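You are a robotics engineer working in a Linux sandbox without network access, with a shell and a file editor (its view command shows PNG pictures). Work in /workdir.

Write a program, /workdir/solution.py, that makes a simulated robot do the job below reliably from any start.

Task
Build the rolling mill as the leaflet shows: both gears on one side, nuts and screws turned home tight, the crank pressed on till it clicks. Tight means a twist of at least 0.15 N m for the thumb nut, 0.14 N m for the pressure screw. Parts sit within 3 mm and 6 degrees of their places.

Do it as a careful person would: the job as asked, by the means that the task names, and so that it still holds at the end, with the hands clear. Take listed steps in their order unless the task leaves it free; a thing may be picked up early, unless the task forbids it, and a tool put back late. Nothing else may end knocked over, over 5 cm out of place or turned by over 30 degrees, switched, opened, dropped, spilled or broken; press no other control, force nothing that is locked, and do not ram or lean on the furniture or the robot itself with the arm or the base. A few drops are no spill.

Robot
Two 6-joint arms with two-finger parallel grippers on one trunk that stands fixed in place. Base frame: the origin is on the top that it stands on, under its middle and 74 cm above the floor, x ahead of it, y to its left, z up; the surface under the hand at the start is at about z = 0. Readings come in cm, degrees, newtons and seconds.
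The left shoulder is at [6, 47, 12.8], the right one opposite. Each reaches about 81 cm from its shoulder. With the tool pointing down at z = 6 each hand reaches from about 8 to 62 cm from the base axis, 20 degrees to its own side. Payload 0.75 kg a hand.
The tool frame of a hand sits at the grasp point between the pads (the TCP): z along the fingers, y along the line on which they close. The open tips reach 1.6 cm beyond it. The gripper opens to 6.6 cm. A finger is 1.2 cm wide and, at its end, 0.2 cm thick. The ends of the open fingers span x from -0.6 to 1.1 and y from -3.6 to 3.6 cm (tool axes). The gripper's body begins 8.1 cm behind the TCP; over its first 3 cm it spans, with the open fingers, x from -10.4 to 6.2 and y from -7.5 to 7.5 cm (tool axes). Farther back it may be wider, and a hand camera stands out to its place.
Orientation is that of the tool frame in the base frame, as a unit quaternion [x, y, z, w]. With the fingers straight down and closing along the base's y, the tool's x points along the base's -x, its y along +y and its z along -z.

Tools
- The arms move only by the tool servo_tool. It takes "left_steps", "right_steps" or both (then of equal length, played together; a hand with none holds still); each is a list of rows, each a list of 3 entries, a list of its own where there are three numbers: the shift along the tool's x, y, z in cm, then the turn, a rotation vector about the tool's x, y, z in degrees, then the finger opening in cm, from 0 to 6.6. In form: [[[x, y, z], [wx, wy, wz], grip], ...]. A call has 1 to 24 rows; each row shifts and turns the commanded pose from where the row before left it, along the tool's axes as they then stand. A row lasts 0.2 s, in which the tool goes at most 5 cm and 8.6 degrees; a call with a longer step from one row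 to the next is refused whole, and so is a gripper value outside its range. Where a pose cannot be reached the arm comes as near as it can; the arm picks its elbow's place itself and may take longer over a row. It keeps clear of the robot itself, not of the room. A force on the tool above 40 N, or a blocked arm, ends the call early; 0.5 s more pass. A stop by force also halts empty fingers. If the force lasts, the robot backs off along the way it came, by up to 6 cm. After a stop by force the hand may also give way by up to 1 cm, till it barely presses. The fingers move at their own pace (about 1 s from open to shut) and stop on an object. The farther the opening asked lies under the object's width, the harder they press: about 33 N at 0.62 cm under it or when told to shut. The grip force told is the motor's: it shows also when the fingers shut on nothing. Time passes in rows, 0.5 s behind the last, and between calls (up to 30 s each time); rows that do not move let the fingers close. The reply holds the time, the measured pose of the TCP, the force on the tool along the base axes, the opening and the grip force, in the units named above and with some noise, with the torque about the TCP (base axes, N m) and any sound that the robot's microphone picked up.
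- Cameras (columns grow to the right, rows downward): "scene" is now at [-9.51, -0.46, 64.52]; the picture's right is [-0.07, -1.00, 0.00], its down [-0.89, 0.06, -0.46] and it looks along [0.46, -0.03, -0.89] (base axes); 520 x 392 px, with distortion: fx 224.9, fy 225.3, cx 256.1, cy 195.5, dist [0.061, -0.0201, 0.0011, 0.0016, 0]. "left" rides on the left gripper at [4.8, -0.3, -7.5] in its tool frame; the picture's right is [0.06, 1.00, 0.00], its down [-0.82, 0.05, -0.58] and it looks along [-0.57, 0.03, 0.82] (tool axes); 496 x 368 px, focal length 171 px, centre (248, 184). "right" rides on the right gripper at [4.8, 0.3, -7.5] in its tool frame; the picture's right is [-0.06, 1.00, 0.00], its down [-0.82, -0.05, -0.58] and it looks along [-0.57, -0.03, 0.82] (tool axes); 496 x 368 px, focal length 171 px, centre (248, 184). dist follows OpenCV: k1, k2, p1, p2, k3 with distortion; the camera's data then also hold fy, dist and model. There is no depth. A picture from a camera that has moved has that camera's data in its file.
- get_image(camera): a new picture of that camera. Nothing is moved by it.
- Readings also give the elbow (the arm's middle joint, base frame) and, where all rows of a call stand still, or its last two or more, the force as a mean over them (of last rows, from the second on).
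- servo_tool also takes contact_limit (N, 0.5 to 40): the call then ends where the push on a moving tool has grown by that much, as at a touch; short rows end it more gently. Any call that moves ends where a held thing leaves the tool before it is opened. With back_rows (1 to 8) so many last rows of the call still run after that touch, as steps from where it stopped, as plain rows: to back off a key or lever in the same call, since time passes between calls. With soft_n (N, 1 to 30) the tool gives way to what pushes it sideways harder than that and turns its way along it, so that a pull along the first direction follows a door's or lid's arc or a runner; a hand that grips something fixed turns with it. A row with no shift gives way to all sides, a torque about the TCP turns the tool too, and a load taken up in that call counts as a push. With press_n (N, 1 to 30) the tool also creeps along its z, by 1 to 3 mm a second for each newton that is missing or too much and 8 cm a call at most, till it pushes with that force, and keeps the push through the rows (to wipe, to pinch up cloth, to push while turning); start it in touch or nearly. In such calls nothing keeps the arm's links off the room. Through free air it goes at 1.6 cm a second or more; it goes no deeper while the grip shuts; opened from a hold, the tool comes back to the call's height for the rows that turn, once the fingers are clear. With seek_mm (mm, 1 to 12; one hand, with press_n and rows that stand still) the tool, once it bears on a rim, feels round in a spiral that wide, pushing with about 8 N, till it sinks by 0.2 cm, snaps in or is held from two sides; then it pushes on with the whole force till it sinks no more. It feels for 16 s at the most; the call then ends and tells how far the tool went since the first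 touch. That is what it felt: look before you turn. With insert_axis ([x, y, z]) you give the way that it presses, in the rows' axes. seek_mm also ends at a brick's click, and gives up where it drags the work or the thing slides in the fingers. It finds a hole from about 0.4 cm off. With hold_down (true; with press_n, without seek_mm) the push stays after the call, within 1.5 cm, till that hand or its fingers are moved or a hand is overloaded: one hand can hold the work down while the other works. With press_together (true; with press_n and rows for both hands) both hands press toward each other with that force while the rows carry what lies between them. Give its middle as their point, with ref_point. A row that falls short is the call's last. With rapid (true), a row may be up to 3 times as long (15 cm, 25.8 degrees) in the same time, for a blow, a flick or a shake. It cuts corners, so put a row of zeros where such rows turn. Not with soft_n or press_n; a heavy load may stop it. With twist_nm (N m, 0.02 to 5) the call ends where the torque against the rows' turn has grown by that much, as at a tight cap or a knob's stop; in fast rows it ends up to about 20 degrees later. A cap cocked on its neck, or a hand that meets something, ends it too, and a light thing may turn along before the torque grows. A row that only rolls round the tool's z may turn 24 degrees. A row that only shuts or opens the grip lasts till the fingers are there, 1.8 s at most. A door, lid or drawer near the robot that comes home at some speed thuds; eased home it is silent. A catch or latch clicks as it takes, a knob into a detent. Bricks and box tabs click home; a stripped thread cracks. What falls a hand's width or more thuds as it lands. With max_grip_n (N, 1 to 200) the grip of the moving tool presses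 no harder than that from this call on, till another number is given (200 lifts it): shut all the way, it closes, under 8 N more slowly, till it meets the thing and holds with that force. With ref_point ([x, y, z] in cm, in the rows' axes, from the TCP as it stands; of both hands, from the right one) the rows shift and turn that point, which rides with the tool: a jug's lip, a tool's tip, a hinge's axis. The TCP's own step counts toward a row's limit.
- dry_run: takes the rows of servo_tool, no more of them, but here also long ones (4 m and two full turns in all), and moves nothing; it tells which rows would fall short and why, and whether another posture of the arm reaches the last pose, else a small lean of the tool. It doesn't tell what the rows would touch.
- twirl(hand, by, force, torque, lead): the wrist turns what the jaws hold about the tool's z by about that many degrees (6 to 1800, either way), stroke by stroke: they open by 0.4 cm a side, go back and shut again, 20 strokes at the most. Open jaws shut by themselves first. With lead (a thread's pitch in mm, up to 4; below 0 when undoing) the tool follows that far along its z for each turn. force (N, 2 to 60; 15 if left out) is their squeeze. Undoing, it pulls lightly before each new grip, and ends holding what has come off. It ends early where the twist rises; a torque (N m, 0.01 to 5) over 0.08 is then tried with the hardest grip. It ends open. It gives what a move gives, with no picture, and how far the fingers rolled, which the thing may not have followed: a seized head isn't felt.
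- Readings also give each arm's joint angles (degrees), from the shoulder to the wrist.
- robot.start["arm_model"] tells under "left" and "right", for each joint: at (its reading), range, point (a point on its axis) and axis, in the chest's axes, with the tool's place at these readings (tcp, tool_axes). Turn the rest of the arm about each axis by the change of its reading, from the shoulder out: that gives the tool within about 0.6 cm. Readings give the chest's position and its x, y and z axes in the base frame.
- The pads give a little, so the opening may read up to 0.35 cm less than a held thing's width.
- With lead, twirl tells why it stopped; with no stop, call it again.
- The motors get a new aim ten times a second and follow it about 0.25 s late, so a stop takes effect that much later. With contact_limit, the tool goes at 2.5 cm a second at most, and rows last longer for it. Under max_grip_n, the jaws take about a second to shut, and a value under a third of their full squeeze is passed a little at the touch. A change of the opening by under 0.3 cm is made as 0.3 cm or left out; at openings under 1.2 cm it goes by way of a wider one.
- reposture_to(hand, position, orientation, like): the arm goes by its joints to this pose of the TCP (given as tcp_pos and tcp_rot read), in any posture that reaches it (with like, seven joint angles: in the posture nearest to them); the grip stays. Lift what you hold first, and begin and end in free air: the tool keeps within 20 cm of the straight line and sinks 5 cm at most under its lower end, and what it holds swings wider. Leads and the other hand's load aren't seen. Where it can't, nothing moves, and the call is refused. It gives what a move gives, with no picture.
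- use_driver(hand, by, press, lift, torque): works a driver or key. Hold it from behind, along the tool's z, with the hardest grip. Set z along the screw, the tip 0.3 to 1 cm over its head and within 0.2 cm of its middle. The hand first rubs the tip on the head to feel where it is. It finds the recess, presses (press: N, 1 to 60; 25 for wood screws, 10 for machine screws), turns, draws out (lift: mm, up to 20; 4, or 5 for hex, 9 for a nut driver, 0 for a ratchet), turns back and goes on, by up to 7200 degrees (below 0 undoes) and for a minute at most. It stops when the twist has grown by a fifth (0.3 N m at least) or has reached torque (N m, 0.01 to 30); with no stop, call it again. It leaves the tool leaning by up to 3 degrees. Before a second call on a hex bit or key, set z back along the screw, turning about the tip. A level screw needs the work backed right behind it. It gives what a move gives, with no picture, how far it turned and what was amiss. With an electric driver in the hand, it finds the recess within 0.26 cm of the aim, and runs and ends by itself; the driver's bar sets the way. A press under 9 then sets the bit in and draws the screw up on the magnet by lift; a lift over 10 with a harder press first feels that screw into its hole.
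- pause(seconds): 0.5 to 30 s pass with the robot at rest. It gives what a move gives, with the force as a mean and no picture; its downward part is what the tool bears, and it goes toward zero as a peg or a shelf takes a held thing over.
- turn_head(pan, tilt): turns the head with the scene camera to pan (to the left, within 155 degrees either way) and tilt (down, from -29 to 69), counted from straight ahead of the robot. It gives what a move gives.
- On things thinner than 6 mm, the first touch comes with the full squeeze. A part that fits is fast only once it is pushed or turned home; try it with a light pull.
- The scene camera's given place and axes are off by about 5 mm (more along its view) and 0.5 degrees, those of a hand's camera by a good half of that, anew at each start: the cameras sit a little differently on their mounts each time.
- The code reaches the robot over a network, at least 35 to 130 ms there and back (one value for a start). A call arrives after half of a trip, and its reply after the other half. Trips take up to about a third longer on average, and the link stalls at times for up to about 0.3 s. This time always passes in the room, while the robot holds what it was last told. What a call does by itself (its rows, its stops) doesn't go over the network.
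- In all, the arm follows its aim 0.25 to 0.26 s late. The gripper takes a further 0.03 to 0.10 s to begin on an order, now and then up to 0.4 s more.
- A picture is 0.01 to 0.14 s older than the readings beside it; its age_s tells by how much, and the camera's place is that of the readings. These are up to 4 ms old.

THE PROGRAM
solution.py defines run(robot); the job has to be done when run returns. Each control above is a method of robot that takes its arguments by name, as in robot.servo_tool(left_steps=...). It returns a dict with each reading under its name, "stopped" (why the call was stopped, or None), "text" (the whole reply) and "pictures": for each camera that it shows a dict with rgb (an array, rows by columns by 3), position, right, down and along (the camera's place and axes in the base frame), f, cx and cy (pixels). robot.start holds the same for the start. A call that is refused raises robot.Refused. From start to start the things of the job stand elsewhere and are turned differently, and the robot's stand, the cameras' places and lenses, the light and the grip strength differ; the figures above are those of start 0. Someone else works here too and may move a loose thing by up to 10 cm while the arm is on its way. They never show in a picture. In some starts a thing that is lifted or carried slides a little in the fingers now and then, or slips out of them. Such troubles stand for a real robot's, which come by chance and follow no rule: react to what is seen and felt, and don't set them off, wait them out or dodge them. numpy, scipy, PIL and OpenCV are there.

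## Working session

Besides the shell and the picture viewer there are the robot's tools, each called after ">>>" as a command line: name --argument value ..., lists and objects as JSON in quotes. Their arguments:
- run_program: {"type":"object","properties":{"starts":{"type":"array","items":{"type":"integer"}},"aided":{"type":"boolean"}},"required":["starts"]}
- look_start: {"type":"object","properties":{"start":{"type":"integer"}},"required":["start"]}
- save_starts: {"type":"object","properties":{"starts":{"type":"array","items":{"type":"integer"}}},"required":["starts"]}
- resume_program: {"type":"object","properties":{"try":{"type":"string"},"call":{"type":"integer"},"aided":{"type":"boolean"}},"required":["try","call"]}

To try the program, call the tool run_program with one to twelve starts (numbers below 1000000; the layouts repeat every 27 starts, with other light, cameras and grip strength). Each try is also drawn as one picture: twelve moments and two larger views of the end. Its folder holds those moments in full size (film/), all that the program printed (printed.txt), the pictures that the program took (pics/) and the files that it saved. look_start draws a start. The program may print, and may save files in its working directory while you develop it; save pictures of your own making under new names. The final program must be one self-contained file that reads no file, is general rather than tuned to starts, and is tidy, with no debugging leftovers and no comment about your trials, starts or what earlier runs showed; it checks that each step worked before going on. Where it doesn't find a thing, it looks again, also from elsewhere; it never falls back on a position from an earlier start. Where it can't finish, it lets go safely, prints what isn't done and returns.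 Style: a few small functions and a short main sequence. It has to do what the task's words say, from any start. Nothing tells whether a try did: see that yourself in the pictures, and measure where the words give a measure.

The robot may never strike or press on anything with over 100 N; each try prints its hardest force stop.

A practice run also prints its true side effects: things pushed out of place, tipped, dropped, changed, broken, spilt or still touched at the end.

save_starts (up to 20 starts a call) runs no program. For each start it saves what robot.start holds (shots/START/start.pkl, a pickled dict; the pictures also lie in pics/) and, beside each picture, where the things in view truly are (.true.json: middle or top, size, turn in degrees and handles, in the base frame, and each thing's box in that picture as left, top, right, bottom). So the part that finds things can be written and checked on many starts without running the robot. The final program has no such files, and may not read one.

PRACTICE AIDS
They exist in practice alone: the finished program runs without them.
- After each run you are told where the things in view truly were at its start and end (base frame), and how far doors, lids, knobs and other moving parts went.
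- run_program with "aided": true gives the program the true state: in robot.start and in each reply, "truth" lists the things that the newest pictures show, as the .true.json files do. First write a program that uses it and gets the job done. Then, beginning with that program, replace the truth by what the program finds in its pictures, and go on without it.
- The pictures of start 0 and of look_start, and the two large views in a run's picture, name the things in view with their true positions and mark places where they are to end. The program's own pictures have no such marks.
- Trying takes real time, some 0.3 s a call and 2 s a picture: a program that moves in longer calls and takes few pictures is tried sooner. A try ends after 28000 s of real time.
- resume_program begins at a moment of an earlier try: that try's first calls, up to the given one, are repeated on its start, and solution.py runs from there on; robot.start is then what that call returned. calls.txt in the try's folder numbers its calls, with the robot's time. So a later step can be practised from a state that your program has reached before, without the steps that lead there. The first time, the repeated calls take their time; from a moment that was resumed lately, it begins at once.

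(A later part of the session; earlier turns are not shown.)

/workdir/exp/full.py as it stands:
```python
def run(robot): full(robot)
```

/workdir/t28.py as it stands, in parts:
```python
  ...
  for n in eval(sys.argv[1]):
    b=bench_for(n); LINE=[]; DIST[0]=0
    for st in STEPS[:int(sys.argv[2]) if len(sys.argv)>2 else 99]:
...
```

```bash
cd /workdir; export OMP_NUM_THREADS=1 OPENBLAS_NUM_THREADS=1; sed -i "s/b=bench_for(n); LINE=\[\]/b=bench_for(n); b.last_seen={}; b.survey=lambda p:None; LINE=[]/" t28.py; (timeout 2500 python3 t28.py "range(0,27,2)" > v/p0.txt 2>&1 &) ; timeout 2500 python3 t28.py "range(1,27,2)" > v/p1.txt 2>&1; cat v/p0.txt v/p1.txt
```

```text
Traceback (most recent call last):
  File "/workdir/t28.py", line 21, in <module>
    try: lib.insert(b,st,lib.fetch(b,st))
                         ~~~~~~~~~^^^^^^
  File "/workdir/lib.py", line 1212, in fetch
    pick(bench, carry, part, pictures)
    ~~~~^^^^^^^^^^^^^^^^^^^^^^^^^^^^^^
  File "/workdir/t28.py", line 14, in pick_
    LINE.append(f'{c.arm.side[0].upper()}{lean(c.start.T@c.grip.G):.0f}>{lean(c.end.T@c.grip.G):.0f}:{c.cost:.1f}'+(f'v{len(p)}' if len(p)<3 else '')); c.arm.opening=c.start.opening; _pick(b,c,t,p)
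                                                                                                                                                                                       ~~~~~^^^^^^^^^
  File "/workdir/lib.py", line 1128, in pick
    raise Trouble(f'the fingers miss the {thing.kind}')
lib.Trouble: the fingers miss the bearing

During handling of the above exception, another exception occurred:

Traceback (most recent call last):
  File "/workdir/t28.py", line 23, in <module>
    fr=traceback.extract_tb(e.__traceback__); LINE.append(f'FAIL({e}; '+'>'.join(f'{f.name}' for f in fr[1:])+')'); save_bench(f'v/fail{n}_{len(b.done)}.pkl',b)
                                                                                                                    ~~~~~~~~~~^^^^^^^^^^^^^^^^^^^^^^^^^^^^^^^^^^
  File "/workdir/lib.py", line 1479, in save_bench
    pickle.dump(dict(arms=arms,fixtures=[th(t) for t in b.fixtures.values()],loose=[th(t) for t in b.loose],done=len(b.done),rest=rest,extra=extra),open(name,'wb'))
    ~~~~~~~~~~~^^^^^^^^^^^^^^^^^^^^^^^^^^^^^^^^^^^^^^^^^^^^^^^^^^^^^^^^^^^^^^^^^^^^^^^^^^^^^^^^^^^^^^^^^^^^^^^^^^^^^^^^^^^^^^^^^^^^^^^^^^^^^^^^^^^^^^^^^^^^^^^^^^^^^
_pickle.PicklingError: Can't pickle <function <lambda> at 0x7f1bfbea4e00>: attribute lookup <lambda> on __main__ failed
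Traceback (most recent call last):
  File "/workdir/t28.py", line 21, in <module>
    try: lib.insert(b,st,lib.fetch(b,st))
                         ~~~~~~~~~^^^^^^
  File "/workdir/lib.py", line 1212, in fetch
    pick(bench, carry, part, pictures)
    ~~~~^^^^^^^^^^^^^^^^^^^^^^^^^^^^^^
  File "/workdir/t28.py", line 14, in pick_
    LINE.append(f'{c.arm.side[0].upper()}{lean(c.start.T@c.grip.G):.0f}>{lean(c.end.T@c.grip.G):.0f}:{c.cost:.1f}'+(f'v{len(p)}' if len(p)<3 else '')); c.arm.opening=c.start.opening; _pick(b,c,t,p)
                                                                                                                                                                                       ~~~~~^^^^^^^^^
  File "/workdir/lib.py", line 1128, in pick
    raise Trouble(f'the fingers miss the {thing.kind}')
lib.Trouble: the fingers miss the bearing

During handling of the above exception, another exception occurred:

Traceback (most recent call last):
  File "/workdir/t28.py", line 23, in <module>
    fr=traceback.extract_tb(e.__traceback__); LINE.append(f'FAIL({e}; '+'>'.join(f'{f.name}' for f in fr[1:])+')'); save_bench(f'v/fail{n}_{len(b.done)}.pkl',b)
                                                                                                                    ~~~~~~~~~~^^^^^^^^^^^^^^^^^^^^^^^^^^^^^^^^^^
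  File "/workdir/lib.py", line 1479, in save_bench
    pickle.dump(dict(arms=arms,fixtures=[th(t) for t in b.fixtures.values()],loose=[th(t) for t in b.loose],done=len(b.done),rest=rest,extra=extra),open(name,'wb'))
    ~~~~~~~~~~~^^^^^^^^^^^^^^^^^^^^^^^^^^^^^^^^^^^^^^^^^^^^^^^^^^^^^^^^^^^^^^^^^^^^^^^^^^^^^^^^^^^^^^^^^^^^^^^^^^^^^^^^^^^^^^^^^^^^^^^^^^^^^^^^^^^^^^^^^^^^^^^^^^^^^
_pickle.PicklingError: Can't pickle <function <lambda> at 0x7f643c858e00>: attribute lookup <lambda> on __main__ failed
```

```bash
cd /workdir; export OMP_NUM_THREADS=1 OPENBLAS_NUM_THREADS=1; sed -i "s/ b.survey=lambda p:None;//; s/^W=\[0\];/W=[0]; Bench.survey=lambda b,p:None; Arm.holds=lambda a,w:True;/" t28.py; (timeout 2500 python3 t28.py "range(0,27,2)" > v/p0.txt 2>&1 &) ; timeout 2500 python3 t28.py "range(1,27,2)" > v/p1.txt 2>&1; cat v/p0.txt v/p1.txt
```

```text
Still running in the background as job /tmp/bash_jobs.1000/7a64b229d4e6 (pid 7897).
```

```bash
cd /workdir; cat v/p0.txt v/p1.txt
```

```text
0 |be R1>0:0.2 |be R9>10:0.7 L0>0:0.4 [8s] |dr L7>0:0.8 |be R2>0:0.3 |be R1>0:0.8 L10>10:0.3 |to L3>0:0.2 |bl R1>0:0.5 |bl R1>0:1.1 L10>10:0.5 [10s] |br L0>0:0.5 |nu R9>10:0.4 [11s] |nu R1>0:3.4 L0>0:0.5 [48s] |sc R7>5:5.0 R40>50:3.5 [18s] |sc R3>5:4.9 R40>50:3.4 [34s] |cr R20>65:6.3 785
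2 |be R0>0:0.2 |be R19>20:1.4 L0>0:0.1 |dr L5>0:0.8 |be R1>0:0.3 |be R41>40:4.6 L0>0:0.1 |to L6>0:0.3 |bl R1>0:0.4 |bl R9>10:1.1 L0>0:0.4 [12s] |br L0>0:0.5 |nu R1>0:0.4 |nu R10>10:1.2 [8s] |sc R19>20:0.7 |sc R18>20:1.0 |cr R1>45:7.4 748
4 |be R1>0:0.2 |be R20>20:1.4 L0>0:0.1 [8s] |dr L4>0:0.7 |be R1>0:0.2 |be R19>20:1.4 L0>0:0.1 |to L5>0:0.3 |bl R0>0:0.5 |bl R40>40:4.8 L0>0:0.3 [9s] |br L1>0:0.5 |nu R8>10:0.4 |nu R19>20:1.1 |sc R18>20:0.7 |sc R18>20:1.1 |cr FAIL(no hand can get at a crank; fetch>choose) [14s] 716
6 |be R1>0:0.2 |be L17>0:0.6 |dr L3>0:0.7 |be R4>0:0.2 |be R30>30:4.5 [10s] |to L7>0:0.4 |bl R1>0:0.5 |bl R18>30:4.2 [19s] |br L1>0:0.6 |nu R1>0:0.4 |nu R18>20:1.8 [12s] |sc R33>60:4.0 |sc R37>50:5.4 [42s] |cr R31>52:8.9 634
8 |be R1>0:0.2 |be R9>10:0.6 L0>0:0.3 |dr L2>0:0.6 |be R1>0:0.2 |be R1>0:0.6 L10>10:0.4 |to L1>0:0.2 |bl R2>0:0.5 |bl FAIL(no hand can get at a block; fetch>choose) [37s] |br L0>0:0.5 |nu R0>0:0.4 |nu R17>20:1.0 |sc R18>20:0.7 |sc R32>60:5.8 [42s] |cr R19>65:6.0 616
10 |be R1>0:0.2 |be R1>0:1.4 L20>20:1.3 [8s] |dr L7>0:0.8 |be R9>10:0.5 |be FAIL(no hand can get at a bearing; fetch>choose) [23s] |to L1>0:0.2 |bl R1>0:0.5 |bl R1>0:1.1 L10>10:0.6 |br L0>0:0.6 |nu R0>0:0.5 |nu R18>20:1.4 [9s] |sc R17>20:0.7 |sc R41>50:3.6 |cr R1>45:7.4 630
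1 |be R1>0:0.3 |be R10>10:0.9 L10>10:0.5 |dr L2>0:0.6 |be R0>0:0.3 |be R20>20:1.3 L10>10:0.4 |to L1>0:0.2 |bl R0>0:0.5 |bl R10>10:1.2 L0>0:0.4 [9s] |br L10>10:0.5 |nu R0>0:0.5 |nu R19>20:1.4 |sc R39>40:2.9 |sc R7>5:4.9 R40>50:3.4 [23s] |cr R1>45:7.4 771
3 |be R1>0:0.2 |be R14>10:1.3 L10>10:0.5 |dr L3>0:0.7 |be R3>0:0.3 |be R3>0:5.1 L10>10:0.4 [8s] |to L7>0:0.3 |bl R4>0:0.5 |bl FAIL(no hand can get at a block; fetch>choose) [36s] |br L1>0:1.2 |nu R0>0:0.4 |nu R8>10:1.6 |sc R17>20:0.7 |sc R32>60:3.9 |cr R1>45:7.6 608
5 |be R1>0:0.3 |be R29>30:3.6 [19s] |dr FAIL(the right arm has no clear way; fetch>examine>views>take_turn>park>travel>plan_way) [9s] |be R24>0:2.0 |be L16>10:4.8v2 L0>0:0.1 [14s] |to L3>0:0.2 |bl R1>0:0.4 |bl FAIL(no hand can get at a block; fetch>choose) [41s] |br L0>0:0.5 |nu R4>0:0.6 |nu R9>10:1.8 [10s] |sc R17>20:0.7 |sc R29>60:7.8 [53s] |cr R1>45:7.4 535
7 |be R1>0:0.2 |be L21>0:1.2 |dr L5>0:0.8 |be R1>0:0.2 |be R30>30:3.2 [12s] |to L6>0:0.4 |bl R1>0:0.5 |bl R30>30:3.5 [23s] |br L0>0:0.6 |nu R1>0:0.4 |nu R19>20:1.2 |sc R16>20:0.7 |sc R25>50:2.6 |cr R1>45:7.4 638
9 |be R1>0:0.2 |be R29>30:3.5 [18s] |dr FAIL(the right arm has no clear way; fetch>examine>views>take_turn>park>travel>plan_way) |be R2>0:0.2 |be R30>30:3.5 [16s] |to L0>0:0.2 |bl R1>0:0.5 |bl R30>30:3.6 [48s] |br L10>10:0.6 |nu R7>10:0.4 |nu R9>10:1.7 [20s] |sc R29>60:3.7 |sc L50>40:10.2v0 L40>50:3.4 [27s] |cr R1>45:7.4 607
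```

```bash
cd /workdir; cat v/p0.txt; cat v/p1.txt; ls /tmp/bash_jobs.1000/7a64b229d4e6; wc -l src/*.py exp/h.py exp/full.py t28.py
```

```text
0 |be R1>0:0.2 |be R9>10:0.7 L0>0:0.4 [8s] |dr L7>0:0.8 |be R2>0:0.3 |be R1>0:0.8 L10>10:0.3 |to L3>0:0.2 |bl R1>0:0.5 |bl R1>0:1.1 L10>10:0.5 [10s] |br L0>0:0.5 |nu R9>10:0.4 [11s] |nu R1>0:3.4 L0>0:0.5 [48s] |sc R7>5:5.0 R40>50:3.5 [18s] |sc R3>5:4.9 R40>50:3.4 [34s] |cr R20>65:6.3 785
2 |be R0>0:0.2 |be R19>20:1.4 L0>0:0.1 |dr L5>0:0.8 |be R1>0:0.3 |be R41>40:4.6 L0>0:0.1 |to L6>0:0.3 |bl R1>0:0.4 |bl R9>10:1.1 L0>0:0.4 [12s] |br L0>0:0.5 |nu R1>0:0.4 |nu R10>10:1.2 [8s] |sc R19>20:0.7 |sc R18>20:1.0 |cr R1>45:7.4 748
4 |be R1>0:0.2 |be R20>20:1.4 L0>0:0.1 [8s] |dr L4>0:0.7 |be R1>0:0.2 |be R19>20:1.4 L0>0:0.1 |to L5>0:0.3 |bl R0>0:0.5 |bl R40>40:4.8 L0>0:0.3 [9s] |br L1>0:0.5 |nu R8>10:0.4 |nu R19>20:1.1 |sc R18>20:0.7 |sc R18>20:1.1 |cr FAIL(no hand can get at a crank; fetch>choose) [14s] 716
6 |be R1>0:0.2 |be L17>0:0.6 |dr L3>0:0.7 |be R4>0:0.2 |be R30>30:4.5 [10s] |to L7>0:0.4 |bl R1>0:0.5 |bl R18>30:4.2 [19s] |br L1>0:0.6 |nu R1>0:0.4 |nu R18>20:1.8 [12s] |sc R33>60:4.0 |sc R37>50:5.4 [42s] |cr R31>52:8.9 634
8 |be R1>0:0.2 |be R9>10:0.6 L0>0:0.3 |dr L2>0:0.6 |be R1>0:0.2 |be R1>0:0.6 L10>10:0.4 |to L1>0:0.2 |bl R2>0:0.5 |bl FAIL(no hand can get at a block; fetch>choose) [37s] |br L0>0:0.5 |nu R0>0:0.4 |nu R17>20:1.0 |sc R18>20:0.7 |sc R32>60:5.8 [42s] |cr R19>65:6.0 616
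10 |be R1>0:0.2 |be R1>0:1.4 L20>20:1.3 [8s] |dr L7>0:0.8 |be R9>10:0.5 |be FAIL(no hand can get at a bearing; fetch>choose) [23s] |to L1>0:0.2 |bl R1>0:0.5 |bl R1>0:1.1 L10>10:0.6 |br L0>0:0.6 |nu R0>0:0.5 |nu R18>20:1.4 [9s] |sc R17>20:0.7 |sc R41>50:3.6 |cr R1>45:7.4 630
12 |be R0>0:0.3 |be R20>30:3.7 [14s] |dr FAIL(the right arm has no clear way; fetch>examine>views>take_turn>park>travel>plan_way) |be R3>0:0.3 |be R31>30:4.6 [10s] |to L7>0:0.3 |bl R2>0:0.5 |bl R30>30:3.7 [37s] |br L1>0:1.3 |nu R6>10:0.4 [11s] |nu R9>30:2.4 [18s] |sc R6>0:3.7 R40>50:3.4v1 [26s] |sc R1>0:3.6 R40>50:3.4 [35s] |cr R2>45:7.5 674
1 |be R1>0:0.3 |be R10>10:0.9 L10>10:0.5 |dr L2>0:0.6 |be R0>0:0.3 |be R20>20:1.3 L10>10:0.4 |to L1>0:0.2 |bl R0>0:0.5 |bl R10>10:1.2 L0>0:0.4 [9s] |br L10>10:0.5 |nu R0>0:0.5 |nu R19>20:1.4 |sc R39>40:2.9 |sc R7>5:4.9 R40>50:3.4 [23s] |cr R1>45:7.4 771
3 |be R1>0:0.2 |be R14>10:1.3 L10>10:0.5 |dr L3>0:0.7 |be R3>0:0.3 |be R3>0:5.1 L10>10:0.4 [8s] |to L7>0:0.3 |bl R4>0:0.5 |bl FAIL(no hand can get at a block; fetch>choose) [36s] |br L1>0:1.2 |nu R0>0:0.4 |nu R8>10:1.6 |sc R17>20:0.7 |sc R32>60:3.9 |cr R1>45:7.6 608
5 |be R1>0:0.3 |be R29>30:3.6 [19s] |dr FAIL(the right arm has no clear way; fetch>examine>views>take_turn>park>travel>plan_way) [9s] |be R24>0:2.0 |be L16>10:4.8v2 L0>0:0.1 [14s] |to L3>0:0.2 |bl R1>0:0.4 |bl FAIL(no hand can get at a block; fetch>choose) [41s] |br L0>0:0.5 |nu R4>0:0.6 |nu R9>10:1.8 [10s] |sc R17>20:0.7 |sc R29>60:7.8 [53s] |cr R1>45:7.4 535
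7 |be R1>0:0.2 |be L21>0:1.2 |dr L5>0:0.8 |be R1>0:0.2 |be R30>30:3.2 [12s] |to L6>0:0.4 |bl R1>0:0.5 |bl R30>30:3.5 [23s] |br L0>0:0.6 |nu R1>0:0.4 |nu R19>20:1.2 |sc R16>20:0.7 |sc R25>50:2.6 |cr R1>45:7.4 638
9 |be R1>0:0.2 |be R29>30:3.5 [18s] |dr FAIL(the right arm has no clear way; fetch>examine>views>take_turn>park>travel>plan_way) |be R2>0:0.2 |be R30>30:3.5 [16s] |to L0>0:0.2 |bl R1>0:0.5 |bl R30>30:3.6 [48s] |br L10>10:0.6 |nu R7>10:0.4 |nu R9>10:1.7 [20s] |sc R29>60:3.7 |sc L50>40:10.2v0 L40>50:3.4 [27s] |cr R1>45:7.4 607
11 |be R1>0:0.2 |be L15>10:1.3 |dr L1>0:0.6 |be R1>0:0.2 |be R41>40:4.9 L0>0:0.1 |to L3>0:0.2 |bl R1>0:0.5 |bl R30>30:3.5 [37s] |br L20>20:1.3 |nu R1>0:0.4 |nu R9>10:1.5 [13s] |sc R18>20:0.7 |sc R18>20:1.0 |cr R20>48:8.4 686
13 |be R1>0:0.2 |be L31>30:2.5v1 [12s] |dr L2>0:0.6 |be R3>0:0.2 |be R28>30:4.0 [12s] |to L3>0:0.2 |bl R3>0:0.5 |bl R41>10:8.8 R60>30:6.1 [90s] |br L0>0:0.5 |nu R1>0:0.4 [9s] |nu R16>20:2.1 [20s] |sc R18>20:0.7 |sc R21>20:1.1 |cr R9>46:7.8 615
pid
stderr
stdout
waiter
  139 src/a_geom.py
   86 src/b_models.py
  217 src/c_vision.py
  214 src/d_arm.py
   55 src/dev.py
  115 src/e_find.py
  177 src/f_plan.py
  151 src/g_bench.py
  171 src/h_skills.py
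  111 src/i_fasten.py
   50 src/y_main.py
   15 src/z_run.py
  115 exp/h.py
    1 exp/full.py
   28 t28.py
 1645 total
```

```bash
cd /workdir; cat src/a_geom.py src/b_models.py src/d_arm.py
```

```text
"""Builds the rolling mill with two arms. Lengths are in cm; poses are 4x4 matrices."""
from collections import namedtuple
from functools import lru_cache
from itertools import islice, product

import cv2
import numpy as np
from scipy import ndimage
from scipy.optimize import least_squares
from scipy.spatial import ConvexHull
from scipy.spatial.transform import Rotation

# ---------------------------------------------------------------- geometry

X, Y, Z = np.eye(3)
RNG = np.random.default_rng(0)


class Trouble(Exception):
    """A step did not work."""


def norm(v):
    return np.linalg.norm(v, axis=-1)


def unit(v):
    return np.asarray(v, float) / np.maximum(norm(v), 1e-12)[..., None]


def angle(a, b):
    return np.degrees(np.arccos(np.clip(unit(a) @ unit(b), -1, 1)))


def pose(p=(0, 0, 0), R=np.eye(3)):
    T = np.eye(4)
    T[:3, :3], T[:3, 3] = R, p
    return T


def twist(d):
    """The pose for a shift and a rotation vector."""
    return pose(d[:3], cv2.Rodrigues(np.array(d[3:], float))[0])


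def untwist(T):
    return np.r_[T[:3, 3], Rotation.from_matrix(T[:3, :3]).as_rotvec()]


def shift(x=0, y=0, z=0):
    return pose([x, y, z])


def turn(x=0, y=0, z=0):
    return twist(np.radians([0, 0, 0, x, y, z]))


def inv(T):
    return pose(-T[:3, :3].T @ T[:3, 3], T[:3, :3].T)


def move(T, points):
    return np.asarray(points, float) @ T[:3, :3].T + T[:3, 3]


def spins(axis, step):
    return [turn(*axis * a) for a in range(0, 360, step)]


def axes(p, z, y):
    """The pose at p with this z axis and its y axis as near to y as can be."""
    x = unit(np.cross(y, z))
    return pose(p, np.c_[x, np.cross(unit(z), x), unit(z)])


def box(xs, ys, zs):
    return np.array([[x, y, z] for x in xs for y in ys for z in zs], float)


def prism(polygon, span, axis):
    return np.vstack([np.insert(np.array(polygon, float), axis, s, 1) for s in span])


def rod(radii, span, axis=2, at=(0, 0), sides=20):
    a = np.arange(sides) * 2 * np.pi / sides
    ring = np.c_[np.cos(a), np.sin(a)] * 2 / (1 + np.cos(np.pi / sides))
    return np.vstack([prism(ring * r + at, [s], axis) for r, s in zip(np.broadcast_to(radii, len(span)), span)])


def mirrored(solids, axis):
    return solids + [s * (1 - 2 * np.eye(3)[axis]) for s in solids]


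class Shape:
    """A union of convex solids, each of one colour, with points sampled along its edges."""

    def __init__(self, solids, colours=0, step=.2):
        self.solids, self.corners, self.colours = solids, np.vstack(solids), np.broadcast_to(colours, len(solids))
        self.centre = (self.corners.min(0) + self.corners.max(0)) / 2
        self.radius = norm(self.corners - self.centre).max()
        self.planes, rows = [], []
        for corners in solids:
            hull = ConvexHull(corners)
            normals = hull.equations[:, :3]
            self.planes.append(np.unique(hull.equations.round(5), axis=0))
            for (f, k), g in np.ndenumerate(hull.neighbors):
                if g > f and normals[f] @ normals[g] < .9999:
                    a, b = corners[np.delete(hull.simplices[f], k)]
                    n = max(1, round(norm(b - a) / step))
                    rows += [[a + (i + .5) / n * (b - a), unit(b - a), normals[f], normals[g]] for i in range(n)]
        p, t, n1, n2 = np.array(rows).transpose(1, 0, 2)
        cos = (n1 * n2).sum(1)[:, None]
        d1, d2 = .02 * unit(cos * n1 - n2), .02 * unit(cos * n2 - n1)
        c1, c2, e1, e2 = (self.depth(p + d) > 0 for d in (d1 + n1 / 200, d2 + n2 / 200, n1 / 40 - d1, n2 / 40 - d2))
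        keep = (~c1 & ~c2) | (~c1 & e1) | (~c2 & e2)
        self.edges = np.stack([p, t, n1, n2], 1)[keep]
        self.skin = np.vstack([self.corners, self.edges[:, 0]])
        self.girth = len(self.seen_from(self.centre + [20, 30, 60])[0])

    def depth(self, points):
        """How deep each point lies inside (negative outside)."""
        return np.max([-(points @ q[:, :3].T + q[:, 3]).max(1) for q in self.planes], 0)

    def hides(self, eye, points):
        points, hit = np.asarray(points), np.zeros(len(points), bool)
        for q in self.planes:
            rate = (points - eye) @ q[:, :3].T
            t = -(q[:, :3] @ eye + q[:, 3] + .015) / np.where(np.abs(rate) < 1e-9, 1e-9, rate)
            hit |= np.where(rate < 0, t, 0).max(1).clip(0) < np.where(rate >= 0, t, 1).min(1).clip(max=1)
        return hit

    def seen_from(self, eye):
        """The edge samples that show from there, and which of them are rims."""
        p, _, n1, n2 = self.edges.transpose(1, 0, 2)
        a, b = (n1 * (eye - p)).sum(1), (n2 * (eye - p)).sum(1)
        k = np.flatnonzero((a * b < 0) | (((n1 * n2).sum(1) < .7) & (np.maximum(a, b) > 0)))
        k = k[~self.hides(eye, p[k])]
        return self.edges[k], (a * b < 0)[k]


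# ---------------------------------------------------------------- the kit and the hand

def flanges(z0, z1):
    return mirrored(mirrored([box([1.555, 1.9], [1.07, 1.35], [z0, z1])], 1), 0)


def bearing_solids():
    groove = [(0, .92), (.39, 1.02), (.68, 1.31), (.78, 1.7)]
    wall = [(.78, 0), (1.555, 0), (1.555, 3.4), (1.03, 3.4), (.78, 3.1)]
    halves = [wall] + [[(p[0], 0), (q[0], 0), p, q] for p, q in zip(groove, groove[1:])]
    return mirrored([prism(h, [-1.35, 1.35], 1) for h in halves], 0) + flanges(0, 3.4)


def roller_solids(end):
    return [rod(1.7, [-2.9, 2.9], 1), rod(.75, [end, 6.08], 1, sides=14), rod(1.77, [6.08, 7.22], 1)]


def frame_solids():
    rounding = ((0, .35), (.1, .1), (.35, 0), (1.05, 0), (1.3, .1), (1.4, .35))
    plate = np.vstack([box([e - 7.5, 7.5 - e], [e - 6.6, 6.6 - e], [z]) for z, e in rounding])
    cheek = [box([-3.58, 3.58], [3.43, 5.37], [1.4, 7])] + mirrored([box([1.62, 3.58], [3.43, 5.37], [7, 15.6])], 0)
    pins = [rod(.3 if x * y < 0 else .25, [15.6, 17.8 if x * y < 0 else 16.6], 2, (x, y), 10)
            for x in (-2.6, 2.6) for y in (-4.4, 4.4)]
    return [plate, box([-3, 3], [-3.43, 3.43], [1.4, 5.2])] + mirrored(cheek, 1) + pins


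def cradles():
    return mirrored([box([x + s * .85, x + s * 1.55], [3.6, 5.2], [.8, 3.2]) for x in (-8.5, -2) for s in (-1, 1)], 1)


TABLE, WOOD, BRONZE, BRASS, BLACK, PALE, RED, TEAL = range(8)
SHAPES = {
    'table': Shape([box([-7, 80], [-62, 62], [-3, 0])], TABLE, 20),
    'frame': Shape(frame_solids(), [TEAL] * 8 + [PALE] * 4, .3),
    'fittings board': Shape([box([-13, 13], [-10.5, 10.5], [0, .8])]
                            + [rod(1.2, [.8, 3], 2, (9.5, y), 12) for y in (.8, 7.2)], WOOD, .4),
    'roller board': Shape([box([-12, 12], [-9.5, 9.5], [0, .8])] + cradles(), WOOD, .4),
    'leaflet': Shape([prism([(-9.65, 0), (-9.35, 0), (5, 26.5), (4.7, 26.5)], [-21, 21], 1),
                      box([-9.4, 9.65], [-21, 21], [0, .3])], PALE, .6),
    'robot': Shape([rod(5, [0, 4]), rod(3.8, [4, 9]), np.vstack([rod(3, [9]), rod(3, [40], 2, (-6, 0))])] + mirrored(
        [move(shift(6, 47) @ turn(z=22.5), rod(10.6, [0, 1], sides=8)), rod([6.5, 6.5, 6], [1, 8, 16], 2, (6, 47), 12)], 1),
        BLACK, .5),
    'bearing': Shape(bearing_solids(), BRONZE, .15),
    'block': Shape([box([-1.555, 1.555], [-1.35, 1.35], [1, 2.2]), box([-.75, .75], [-1.35, 1.35], [0, 1])]
                   + flanges(1, 2.2), BLACK, .15),
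    'drive roller': Shape(roller_solids(-6.17) + [rod(.56, [-7.7, -6.17], 1, sides=12)], [PALE, PALE, BLACK, PALE]),
    'top roller': Shape(roller_solids(-5.8), [PALE, PALE, BLACK]),
    'bridge': Shape([box([-1.36, 1.36], [-3.3, 3.3], [0, 1.4])] + mirrored(
        [box([-3.6, 3.6], [3.3, 5.5], [0, 1.4]), rod(.82, [1.4, 1.8], 2, (0, 4.4), 16)], 1), [TEAL] + [TEAL, BRASS] * 2),
    'nut': Shape([rod(.8, [0, .35], sides=16), rod(1.1, [.35, 1.41], sides=16)]
                 + [rod(.3, [z, z + .03], sides=8) for z in (-.03, 1.41)], BRASS, .15),
    'screw': Shape([rod([.3, .4, .4], [0, .1, 4.8], sides=12), rod(1.5, [4.8, 5.8]), rod(1.22, [5.8, 6])],
                   [PALE, PALE, RED], .15),
    'crank': Shape([rod(1.17, [0, 2.05]), box([1, 6.75], [-.73, .73], [1.13, 1.84]),
                    rod([.8, 1.17, 1.17, .8], [1.9, 2.2, 6.95, 7.25], 2, (6, 0), 16)], [BLACK, BLACK, RED]),
}
SHAPES['bridged frame'] = Shape(frame_solids() + [s + 15.6 * Z for s in SHAPES['bridge'].solids],
                                [*SHAPES['frame'].colours, *SHAPES['bridge'].colours], .3)

FINGER = np.vstack([box([-.15, .88], [0, .06], [1.63]), box([-1.52, 1.67], [.38, 2.06], [-2.53])])
FINGER_ROOT = np.vstack([rod(1, [.38, 6], 1, (.9, -3.8), 12), box([-2.1], [.25, 6], [-3.2]),
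                         box([-2.5, 1.9], [.2, 6], [-7])])


def fingers(opening, solids=(FINGER, FINGER_ROOT)):
    return mirrored([s + Y * opening / 2 for s in solids], 1)


@lru_cache(None)
def hand(opening):
    """What a hand can bump into things with: fingers, rail, two cameras and wrist."""
    root = box([-2.4, 2.8], [.4, 2.7], [-5.5, -8])
    finger = [np.vstack([FINGER, box([-.25, .95], [.22], [1.6])]), np.vstack([FINGER[4:], root])]
    body = [box([-2.7, 2.7], [-7.5, 7.5], [-7.7, -12]), box([2.7, 6.3], [-1.9, 1.9], [-7.3, -11]),
            box([-11.6, -2.7], [-2.3, 2.3], [-8.3, -14]), rod(4, [-12, -23], sides=8)]
    return Shape(fingers(opening, finger) + body, BLACK, .45)


def fingertips(opening):
    """The edges of the fingers that show clearly in their own hand's camera."""
    tips = Shape(fingers(opening, [FINGER]), BLACK, .1)
    x, y, z = tips.edges[:, 0].T
    tips.edges = tips.edges[(z > -2.2) & ~((x > .9) & (np.abs(y) < opening / 2 + .39) & (z < .9))]
    return tips


# ---------------------------------------------------------------- the arms

UPPER_ARM, FOREARM, HAND, ELBOW_OFFSET = 30.594, 30., 19.97, np.arctan(.2)
LOWEST, HIGHEST, SLACK = np.radians([[-170, -101, 24, -160, 9, -170], [170, 68, 176, 160, 124, 170], [2, 2, 9, 8, 3, 5]])
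DEAD_BAND, MOST_DROOP = np.radians([[.15, .62, .36, .15, .18, .2], [0, 1.5, 1.5, 0, .7, 0]])
CALIBRATION_SPREAD = np.r_[np.radians([1.2, .5, .5, 3, 2, 2.5]), .8, .6, .1, np.radians([.2, .2]),
                           .04, .04, .04, np.radians([.15, .15, .15])]
OPEN = 6.6
PAD, TIP, CAMERA = np.array([[.37, 0, .93], [.37, 0, 1.63], [4.8, 0, -7.5]])  # in the tool's axes


def about(axis, radians):
    return cv2.Rodrigues(axis * radians)[0]


def down(x, y, z, heading=0, lean=0):
    """A tool pose with the fingers down, leaning by `lean` toward `heading`, where its camera looks."""
    return shift(x, y, z) @ turn(z=heading) @ turn(y=180 - lean)


class Arm:
    """One arm. It learns where its tool truly is, and leads each joint through its friction."""

    def __init__(self, robot, side):
        self.robot, self.side, self.sign = robot, side, 1 if side == 'left' else -1
        self.shoulder = np.add(robot.start['chest position'], robot.start['arm_model'][side]['point'][1])
        self.errors, self.sightings = np.zeros(len(CALIBRATION_SPREAD)), []
        self.note(robot.start)
        self.aim, self.goal, self.droop, self.way = self.q, self.q, np.zeros(6), np.zeros(6)
        self.grip, self.load, self.width, self.wood = OPEN, None, 0, None
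        self.told_mount = self.mount = inv(self.forward(self.q)) @ Picture(robot.start['pictures'][side]).T

    # Kinematics as read from the motors.

    def forward(self, q):
        waist, forearm = about(Z, q[0]), about(Y, q[1] + q[2])
        wrist = self.elbow(q) + waist @ forearm[:, 2] * FOREARM
        R = waist @ forearm @ about(Z, q[3]) @ about(Y, q[4]) @ about(Z, q[5])
        return pose(wrist + HAND * R[:, 2], R)

    def elbow(self, q):
        return self.shoulder + about(Z, q[0]) @ about(Y, q[1] + ELBOW_OFFSET)[:, 2] * UPPER_ARM

    def backward(self, T, near):
        """The joint angles for a tool pose, with the wrist turned like `near`."""
        x, y, z = wrist = T[:3, 3] - HAND * T[:3, 2] - self.shoulder
        bend = np.arccos(np.clip((wrist @ wrist - UPPER_ARM ** 2 - FOREARM ** 2) / (2 * UPPER_ARM * FOREARM), -1, 1))
        lift = np.arctan2(np.hypot(x, y), z) - np.arctan2(FOREARM * np.sin(bend), UPPER_ARM + FOREARM * np.cos(bend))
        R = (about(Z, np.arctan2(y, x)) @ about(Y, lift + bend)).T @ T[:3, :3]
        sign = 1 if R[0, 2] * np.cos(near[3]) + R[1, 2] * np.sin(near[3]) >= 0 else -1
        roll, pitch = np.arctan2(sign * R[1, 2], sign * R[0, 2]), sign * np.arccos(np.clip(R[2, 2], -1, 1))
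        rest = (about(Z, roll) @ about(Y, pitch)).T @ R
        return np.array([np.arctan2(y, x), lift - ELBOW_OFFSET, bend + ELBOW_OFFSET, roll, pitch,
                         np.arctan2(rest[1, 0], rest[0, 0])])

    # True kinematics: the joints' zero errors, their sag and a shift of the base are added.

    def joint_errors(self, q, errors):
        reach = np.sin(q[1] + q[2])
        return errors[:6] + np.r_[0, errors[9] * (reach + np.sin(q[1] + ELBOW_OFFSET) - 1.3), errors[10] * (reach - .8), 0, 0, 0]

    def tool_at(self, q, errors):
        return pose(errors[6:9]) @ self.forward(q + self.joint_errors(q, errors))

    def camera_at(self, q, errors):
        return self.tool_at(q, errors) @ self.mount @ twist(errors[11:])

    def joints_for(self, T, near=np.zeros(6)):
        q = self.backward(pose(-self.errors[6:9]) @ T, near)
        return q - self.joint_errors(q - self.errors[:6], self.errors)

    def within_reach(self, q, slack=0):
        """Inside the joints' ranges or no farther out than now, with the left elbow kept in from the wall."""
        inside = (np.minimum(LOWEST, self.goal - .01) + slack < q) & (q < np.maximum(HIGHEST, self.goal + .01) - slack)
        return inside.all() and self.elbow(q)[1] < max(abs(self.shoulder[1]) + 8, self.elbow(self.goal)[1] + .2)

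    def gap_to_base(self, q, points):
        """How far points of the hand are from the space round the arm's base that the robot keeps it out of."""
        points = move(self.forward(q), points)
        return np.maximum(norm((points - self.shoulder)[:, :2]) - 11.3, points[:, 2] - 9.1).min()

    @property
    def tool(self):
        return self.tool_at(self.q, self.errors)

    def calibrate(self, q, camera, at):
        """Learns the errors from one more true camera pose, which was measured on a thing at `at`."""
        self.sightings.append((q, inv(camera) @ pose(at), pose(-np.array(at))))

        def misfit(errors):
            gaps = [untwist(A @ self.camera_at(joints, errors) @ B) for joints, B, A in self.sightings]
            return np.r_[np.ravel(gaps / np.repeat([.05, .004], 3)), errors / CALIBRATION_SPREAD]
        self.errors = least_squares(misfit, self.errors, x_scale=CALIBRATION_SPREAD, loss='soft_l1', f_scale=2,
                                    max_nfev=6).x

    # Readings and pictures.

    def note(self, reply):
        self.reply, self.opening = reply, reply[self.side + '_opening']
        T = pose(reply[self.side + '_tcp_pos'], Rotation.from_quat(reply[self.side + '_tcp_rot']).as_matrix())
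        self.q = self.backward(T, np.radians(reply[self.side + '_joint angles'][1:]) * -self.sign)
        return reply

    def look(self):
        picture = Picture(self.robot.get_image(camera=self.side)['pictures'][self.side])
        picture.q = self.backward(picture.T @ inv(self.told_mount), self.q)
        picture.T, picture.tool = self.camera_at(picture.q, self.errors), self.tool_at(picture.q, self.errors)
        covered = picture.silhouette(fingers(self.opening), picture.T @ inv(self.mount))
        covered[310:] = 1
        picture.free = cv2.erode(1 - covered, np.ones((5, 5), np.uint8), borderValue=0)
        self.wood = picture.wood_tone() if self.wood is None else self.wood
        picture.read_colours(self.wood)
        return picture

    def find_mount(self):
        """Measures where the camera truly sits on the hand, from the open fingers' edges."""
        picture = self.look()
        picture.T, picture.free, picture.shares = self.mount, np.ones_like(picture.free), None
        hand, match, _ = fit([picture], fingertips(self.opening), pose(), (.3, .3, .3, .004, .004, .004),
                          (10, 8, 8, 6, 6, 4, 3, 2, 1.5, 1, 1), pivot=pose())
        self.mount = inv(hand) @ self.mount
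        return match

    # Motion.

    def line(self, start, T, step):
        """Joint angles along the straight way from the joint angles `start` to the tool pose T."""
        end, begin = self.joints_for(T, start), self.tool_at(start, self.errors)[:3, 3]
        count = int(max(norm(T[:3, 3] - begin) / step, np.degrees(np.abs(end - start)).max() / min(6, 4 * step))) + 1
        path = []
        for t in np.arange(1, count + 1) / count:
            q = start + t * (end - start)
            path.append(self.joints_for(pose(begin + t * (T[:3, 3] - begin), self.tool_at(q, self.errors)[:3, :3]), q))
        return path

    def path(self, start, poses, step):
        path = [start]
        for T in poses:
            path += self.line(path[-1], T, step)
        return path[1:]

    def rows_to(self, aim):
        """The servo rows that take the commanded pose to these joint angles."""
        start, end = self.forward(self.aim), self.forward(aim)
        d = untwist(inv(start) @ end)
        count = int(max(norm(d[:3]) / 4.9, np.degrees(norm(d[3:])) / 8.5)) + 1
        self.aim = aim
        return [[(about(d[3:], -k / count) @ d[:3] / count).tolist(), np.degrees(d[3:] / count).tolist(), self.grip]
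                for k in range(count)]

    def follow(self, path, learn=1, **options):
        """Moves through joint angles and learns from the miss: a small one is droop, the rest lies in the commanded pose."""
        rows, rest = [], self.droop - np.clip(self.droop, -MOST_DROOP, MOST_DROOP)
        self.aim, self.droop = self.aim + rest, self.droop - rest
        for q in path:
            self.way = np.clip(self.way + np.degrees(q - self.goal) / .15, -1, 1)
            rows += self.rows_to(q - self.droop + DEAD_BAND * self.way)
            self.goal = q
        arrived = self.play(rows, **options)
        if learn and arrived:
            self.droop, self.goal = self.droop + learn * np.clip(self.q - self.goal, -.04, .04), self.q
        self.check_load()
        return arrived

    def play(self, rows, **options):
        """Tells whether all rows ran in full. If not, the robot has set the commanded pose to where the arm got."""
        for k in range(0, len(rows), 24):
            reply = self.note(self.robot.servo_tool(**{self.side + '_steps': rows[k:k + 24]}, **options))
            if reply['stopped'] or 'out of reach' in reply['text']:
                self.aim, self.goal, self.way = self.q - self.droop * (not reply['stopped']), self.q, np.zeros(6)
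                return False
        return True

    def go(self, *poses, step=3., **options):
        path = self.path(self.goal, poses, step)
        if not all(self.within_reach(q) for q in path):
            raise Trouble(f'the {self.side} arm cannot reach there')
        return self.follow(path, **options)

    def set_grip(self, opening, **options):
        self.grip = float(np.clip(opening, 0, OPEN))
        self.play([[[0, 0, 0], [0, 0, 0], self.grip]], **options)

    def roll(self, degrees, rate=24, **options):
        """Turns the last joint alone. Tells whether it got there."""
        count = int(abs(degrees) / rate) + 1
        self.aim, self.goal = (q + [0, 0, 0, 0, 0, np.radians(degrees)] for q in (self.aim, self.goal))
        return self.play([[[0, 0, 0], [0, 0, degrees / count], self.grip]] * count, **options)

    def twist(self):
        """The torque against a turn to the right about the fingers."""
        return -self.tool[:3, 2] @ self.reply[self.side + '_moment']

    def offset(self, T):
        """How far the load, or else the pads, are from where the tool pose T would have them."""
        return ((self.tool - T) @ np.r_[self.load.T[:3, 3] if self.load else PAD, 1])[:3]

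    def aim_at(self, T, way, tolerance=.035):
        """Comes up to a pose along `way`, again and again till the joints' friction leaves the tool on that line."""
        side = unit(np.cross(way, T[:3, 3] - self.shoulder))
        for k in range(12):
            if not self.go(pose(.5 * side - 1.6 * way) @ T, pose(-.6 * way) @ T, T, step=.7, learn=max(.35, 1 / (k + 1))):
                raise Trouble(f'something stops the {self.side} arm')
            if norm(np.cross(self.offset(T), way)) < tolerance + .004 * k and abs(self.offset(T) @ way) < .15:
                return

    def holds(self, width):
        return abs(self.opening + .1 - width) < .35

    def check_load(self):
        if self.load and not self.holds(self.width):
            kind, self.load, self.width = self.load.kind, self.load if self.opening > .3 else None, self.opening + .1
            raise Trouble(f'the {kind} has slipped')
```

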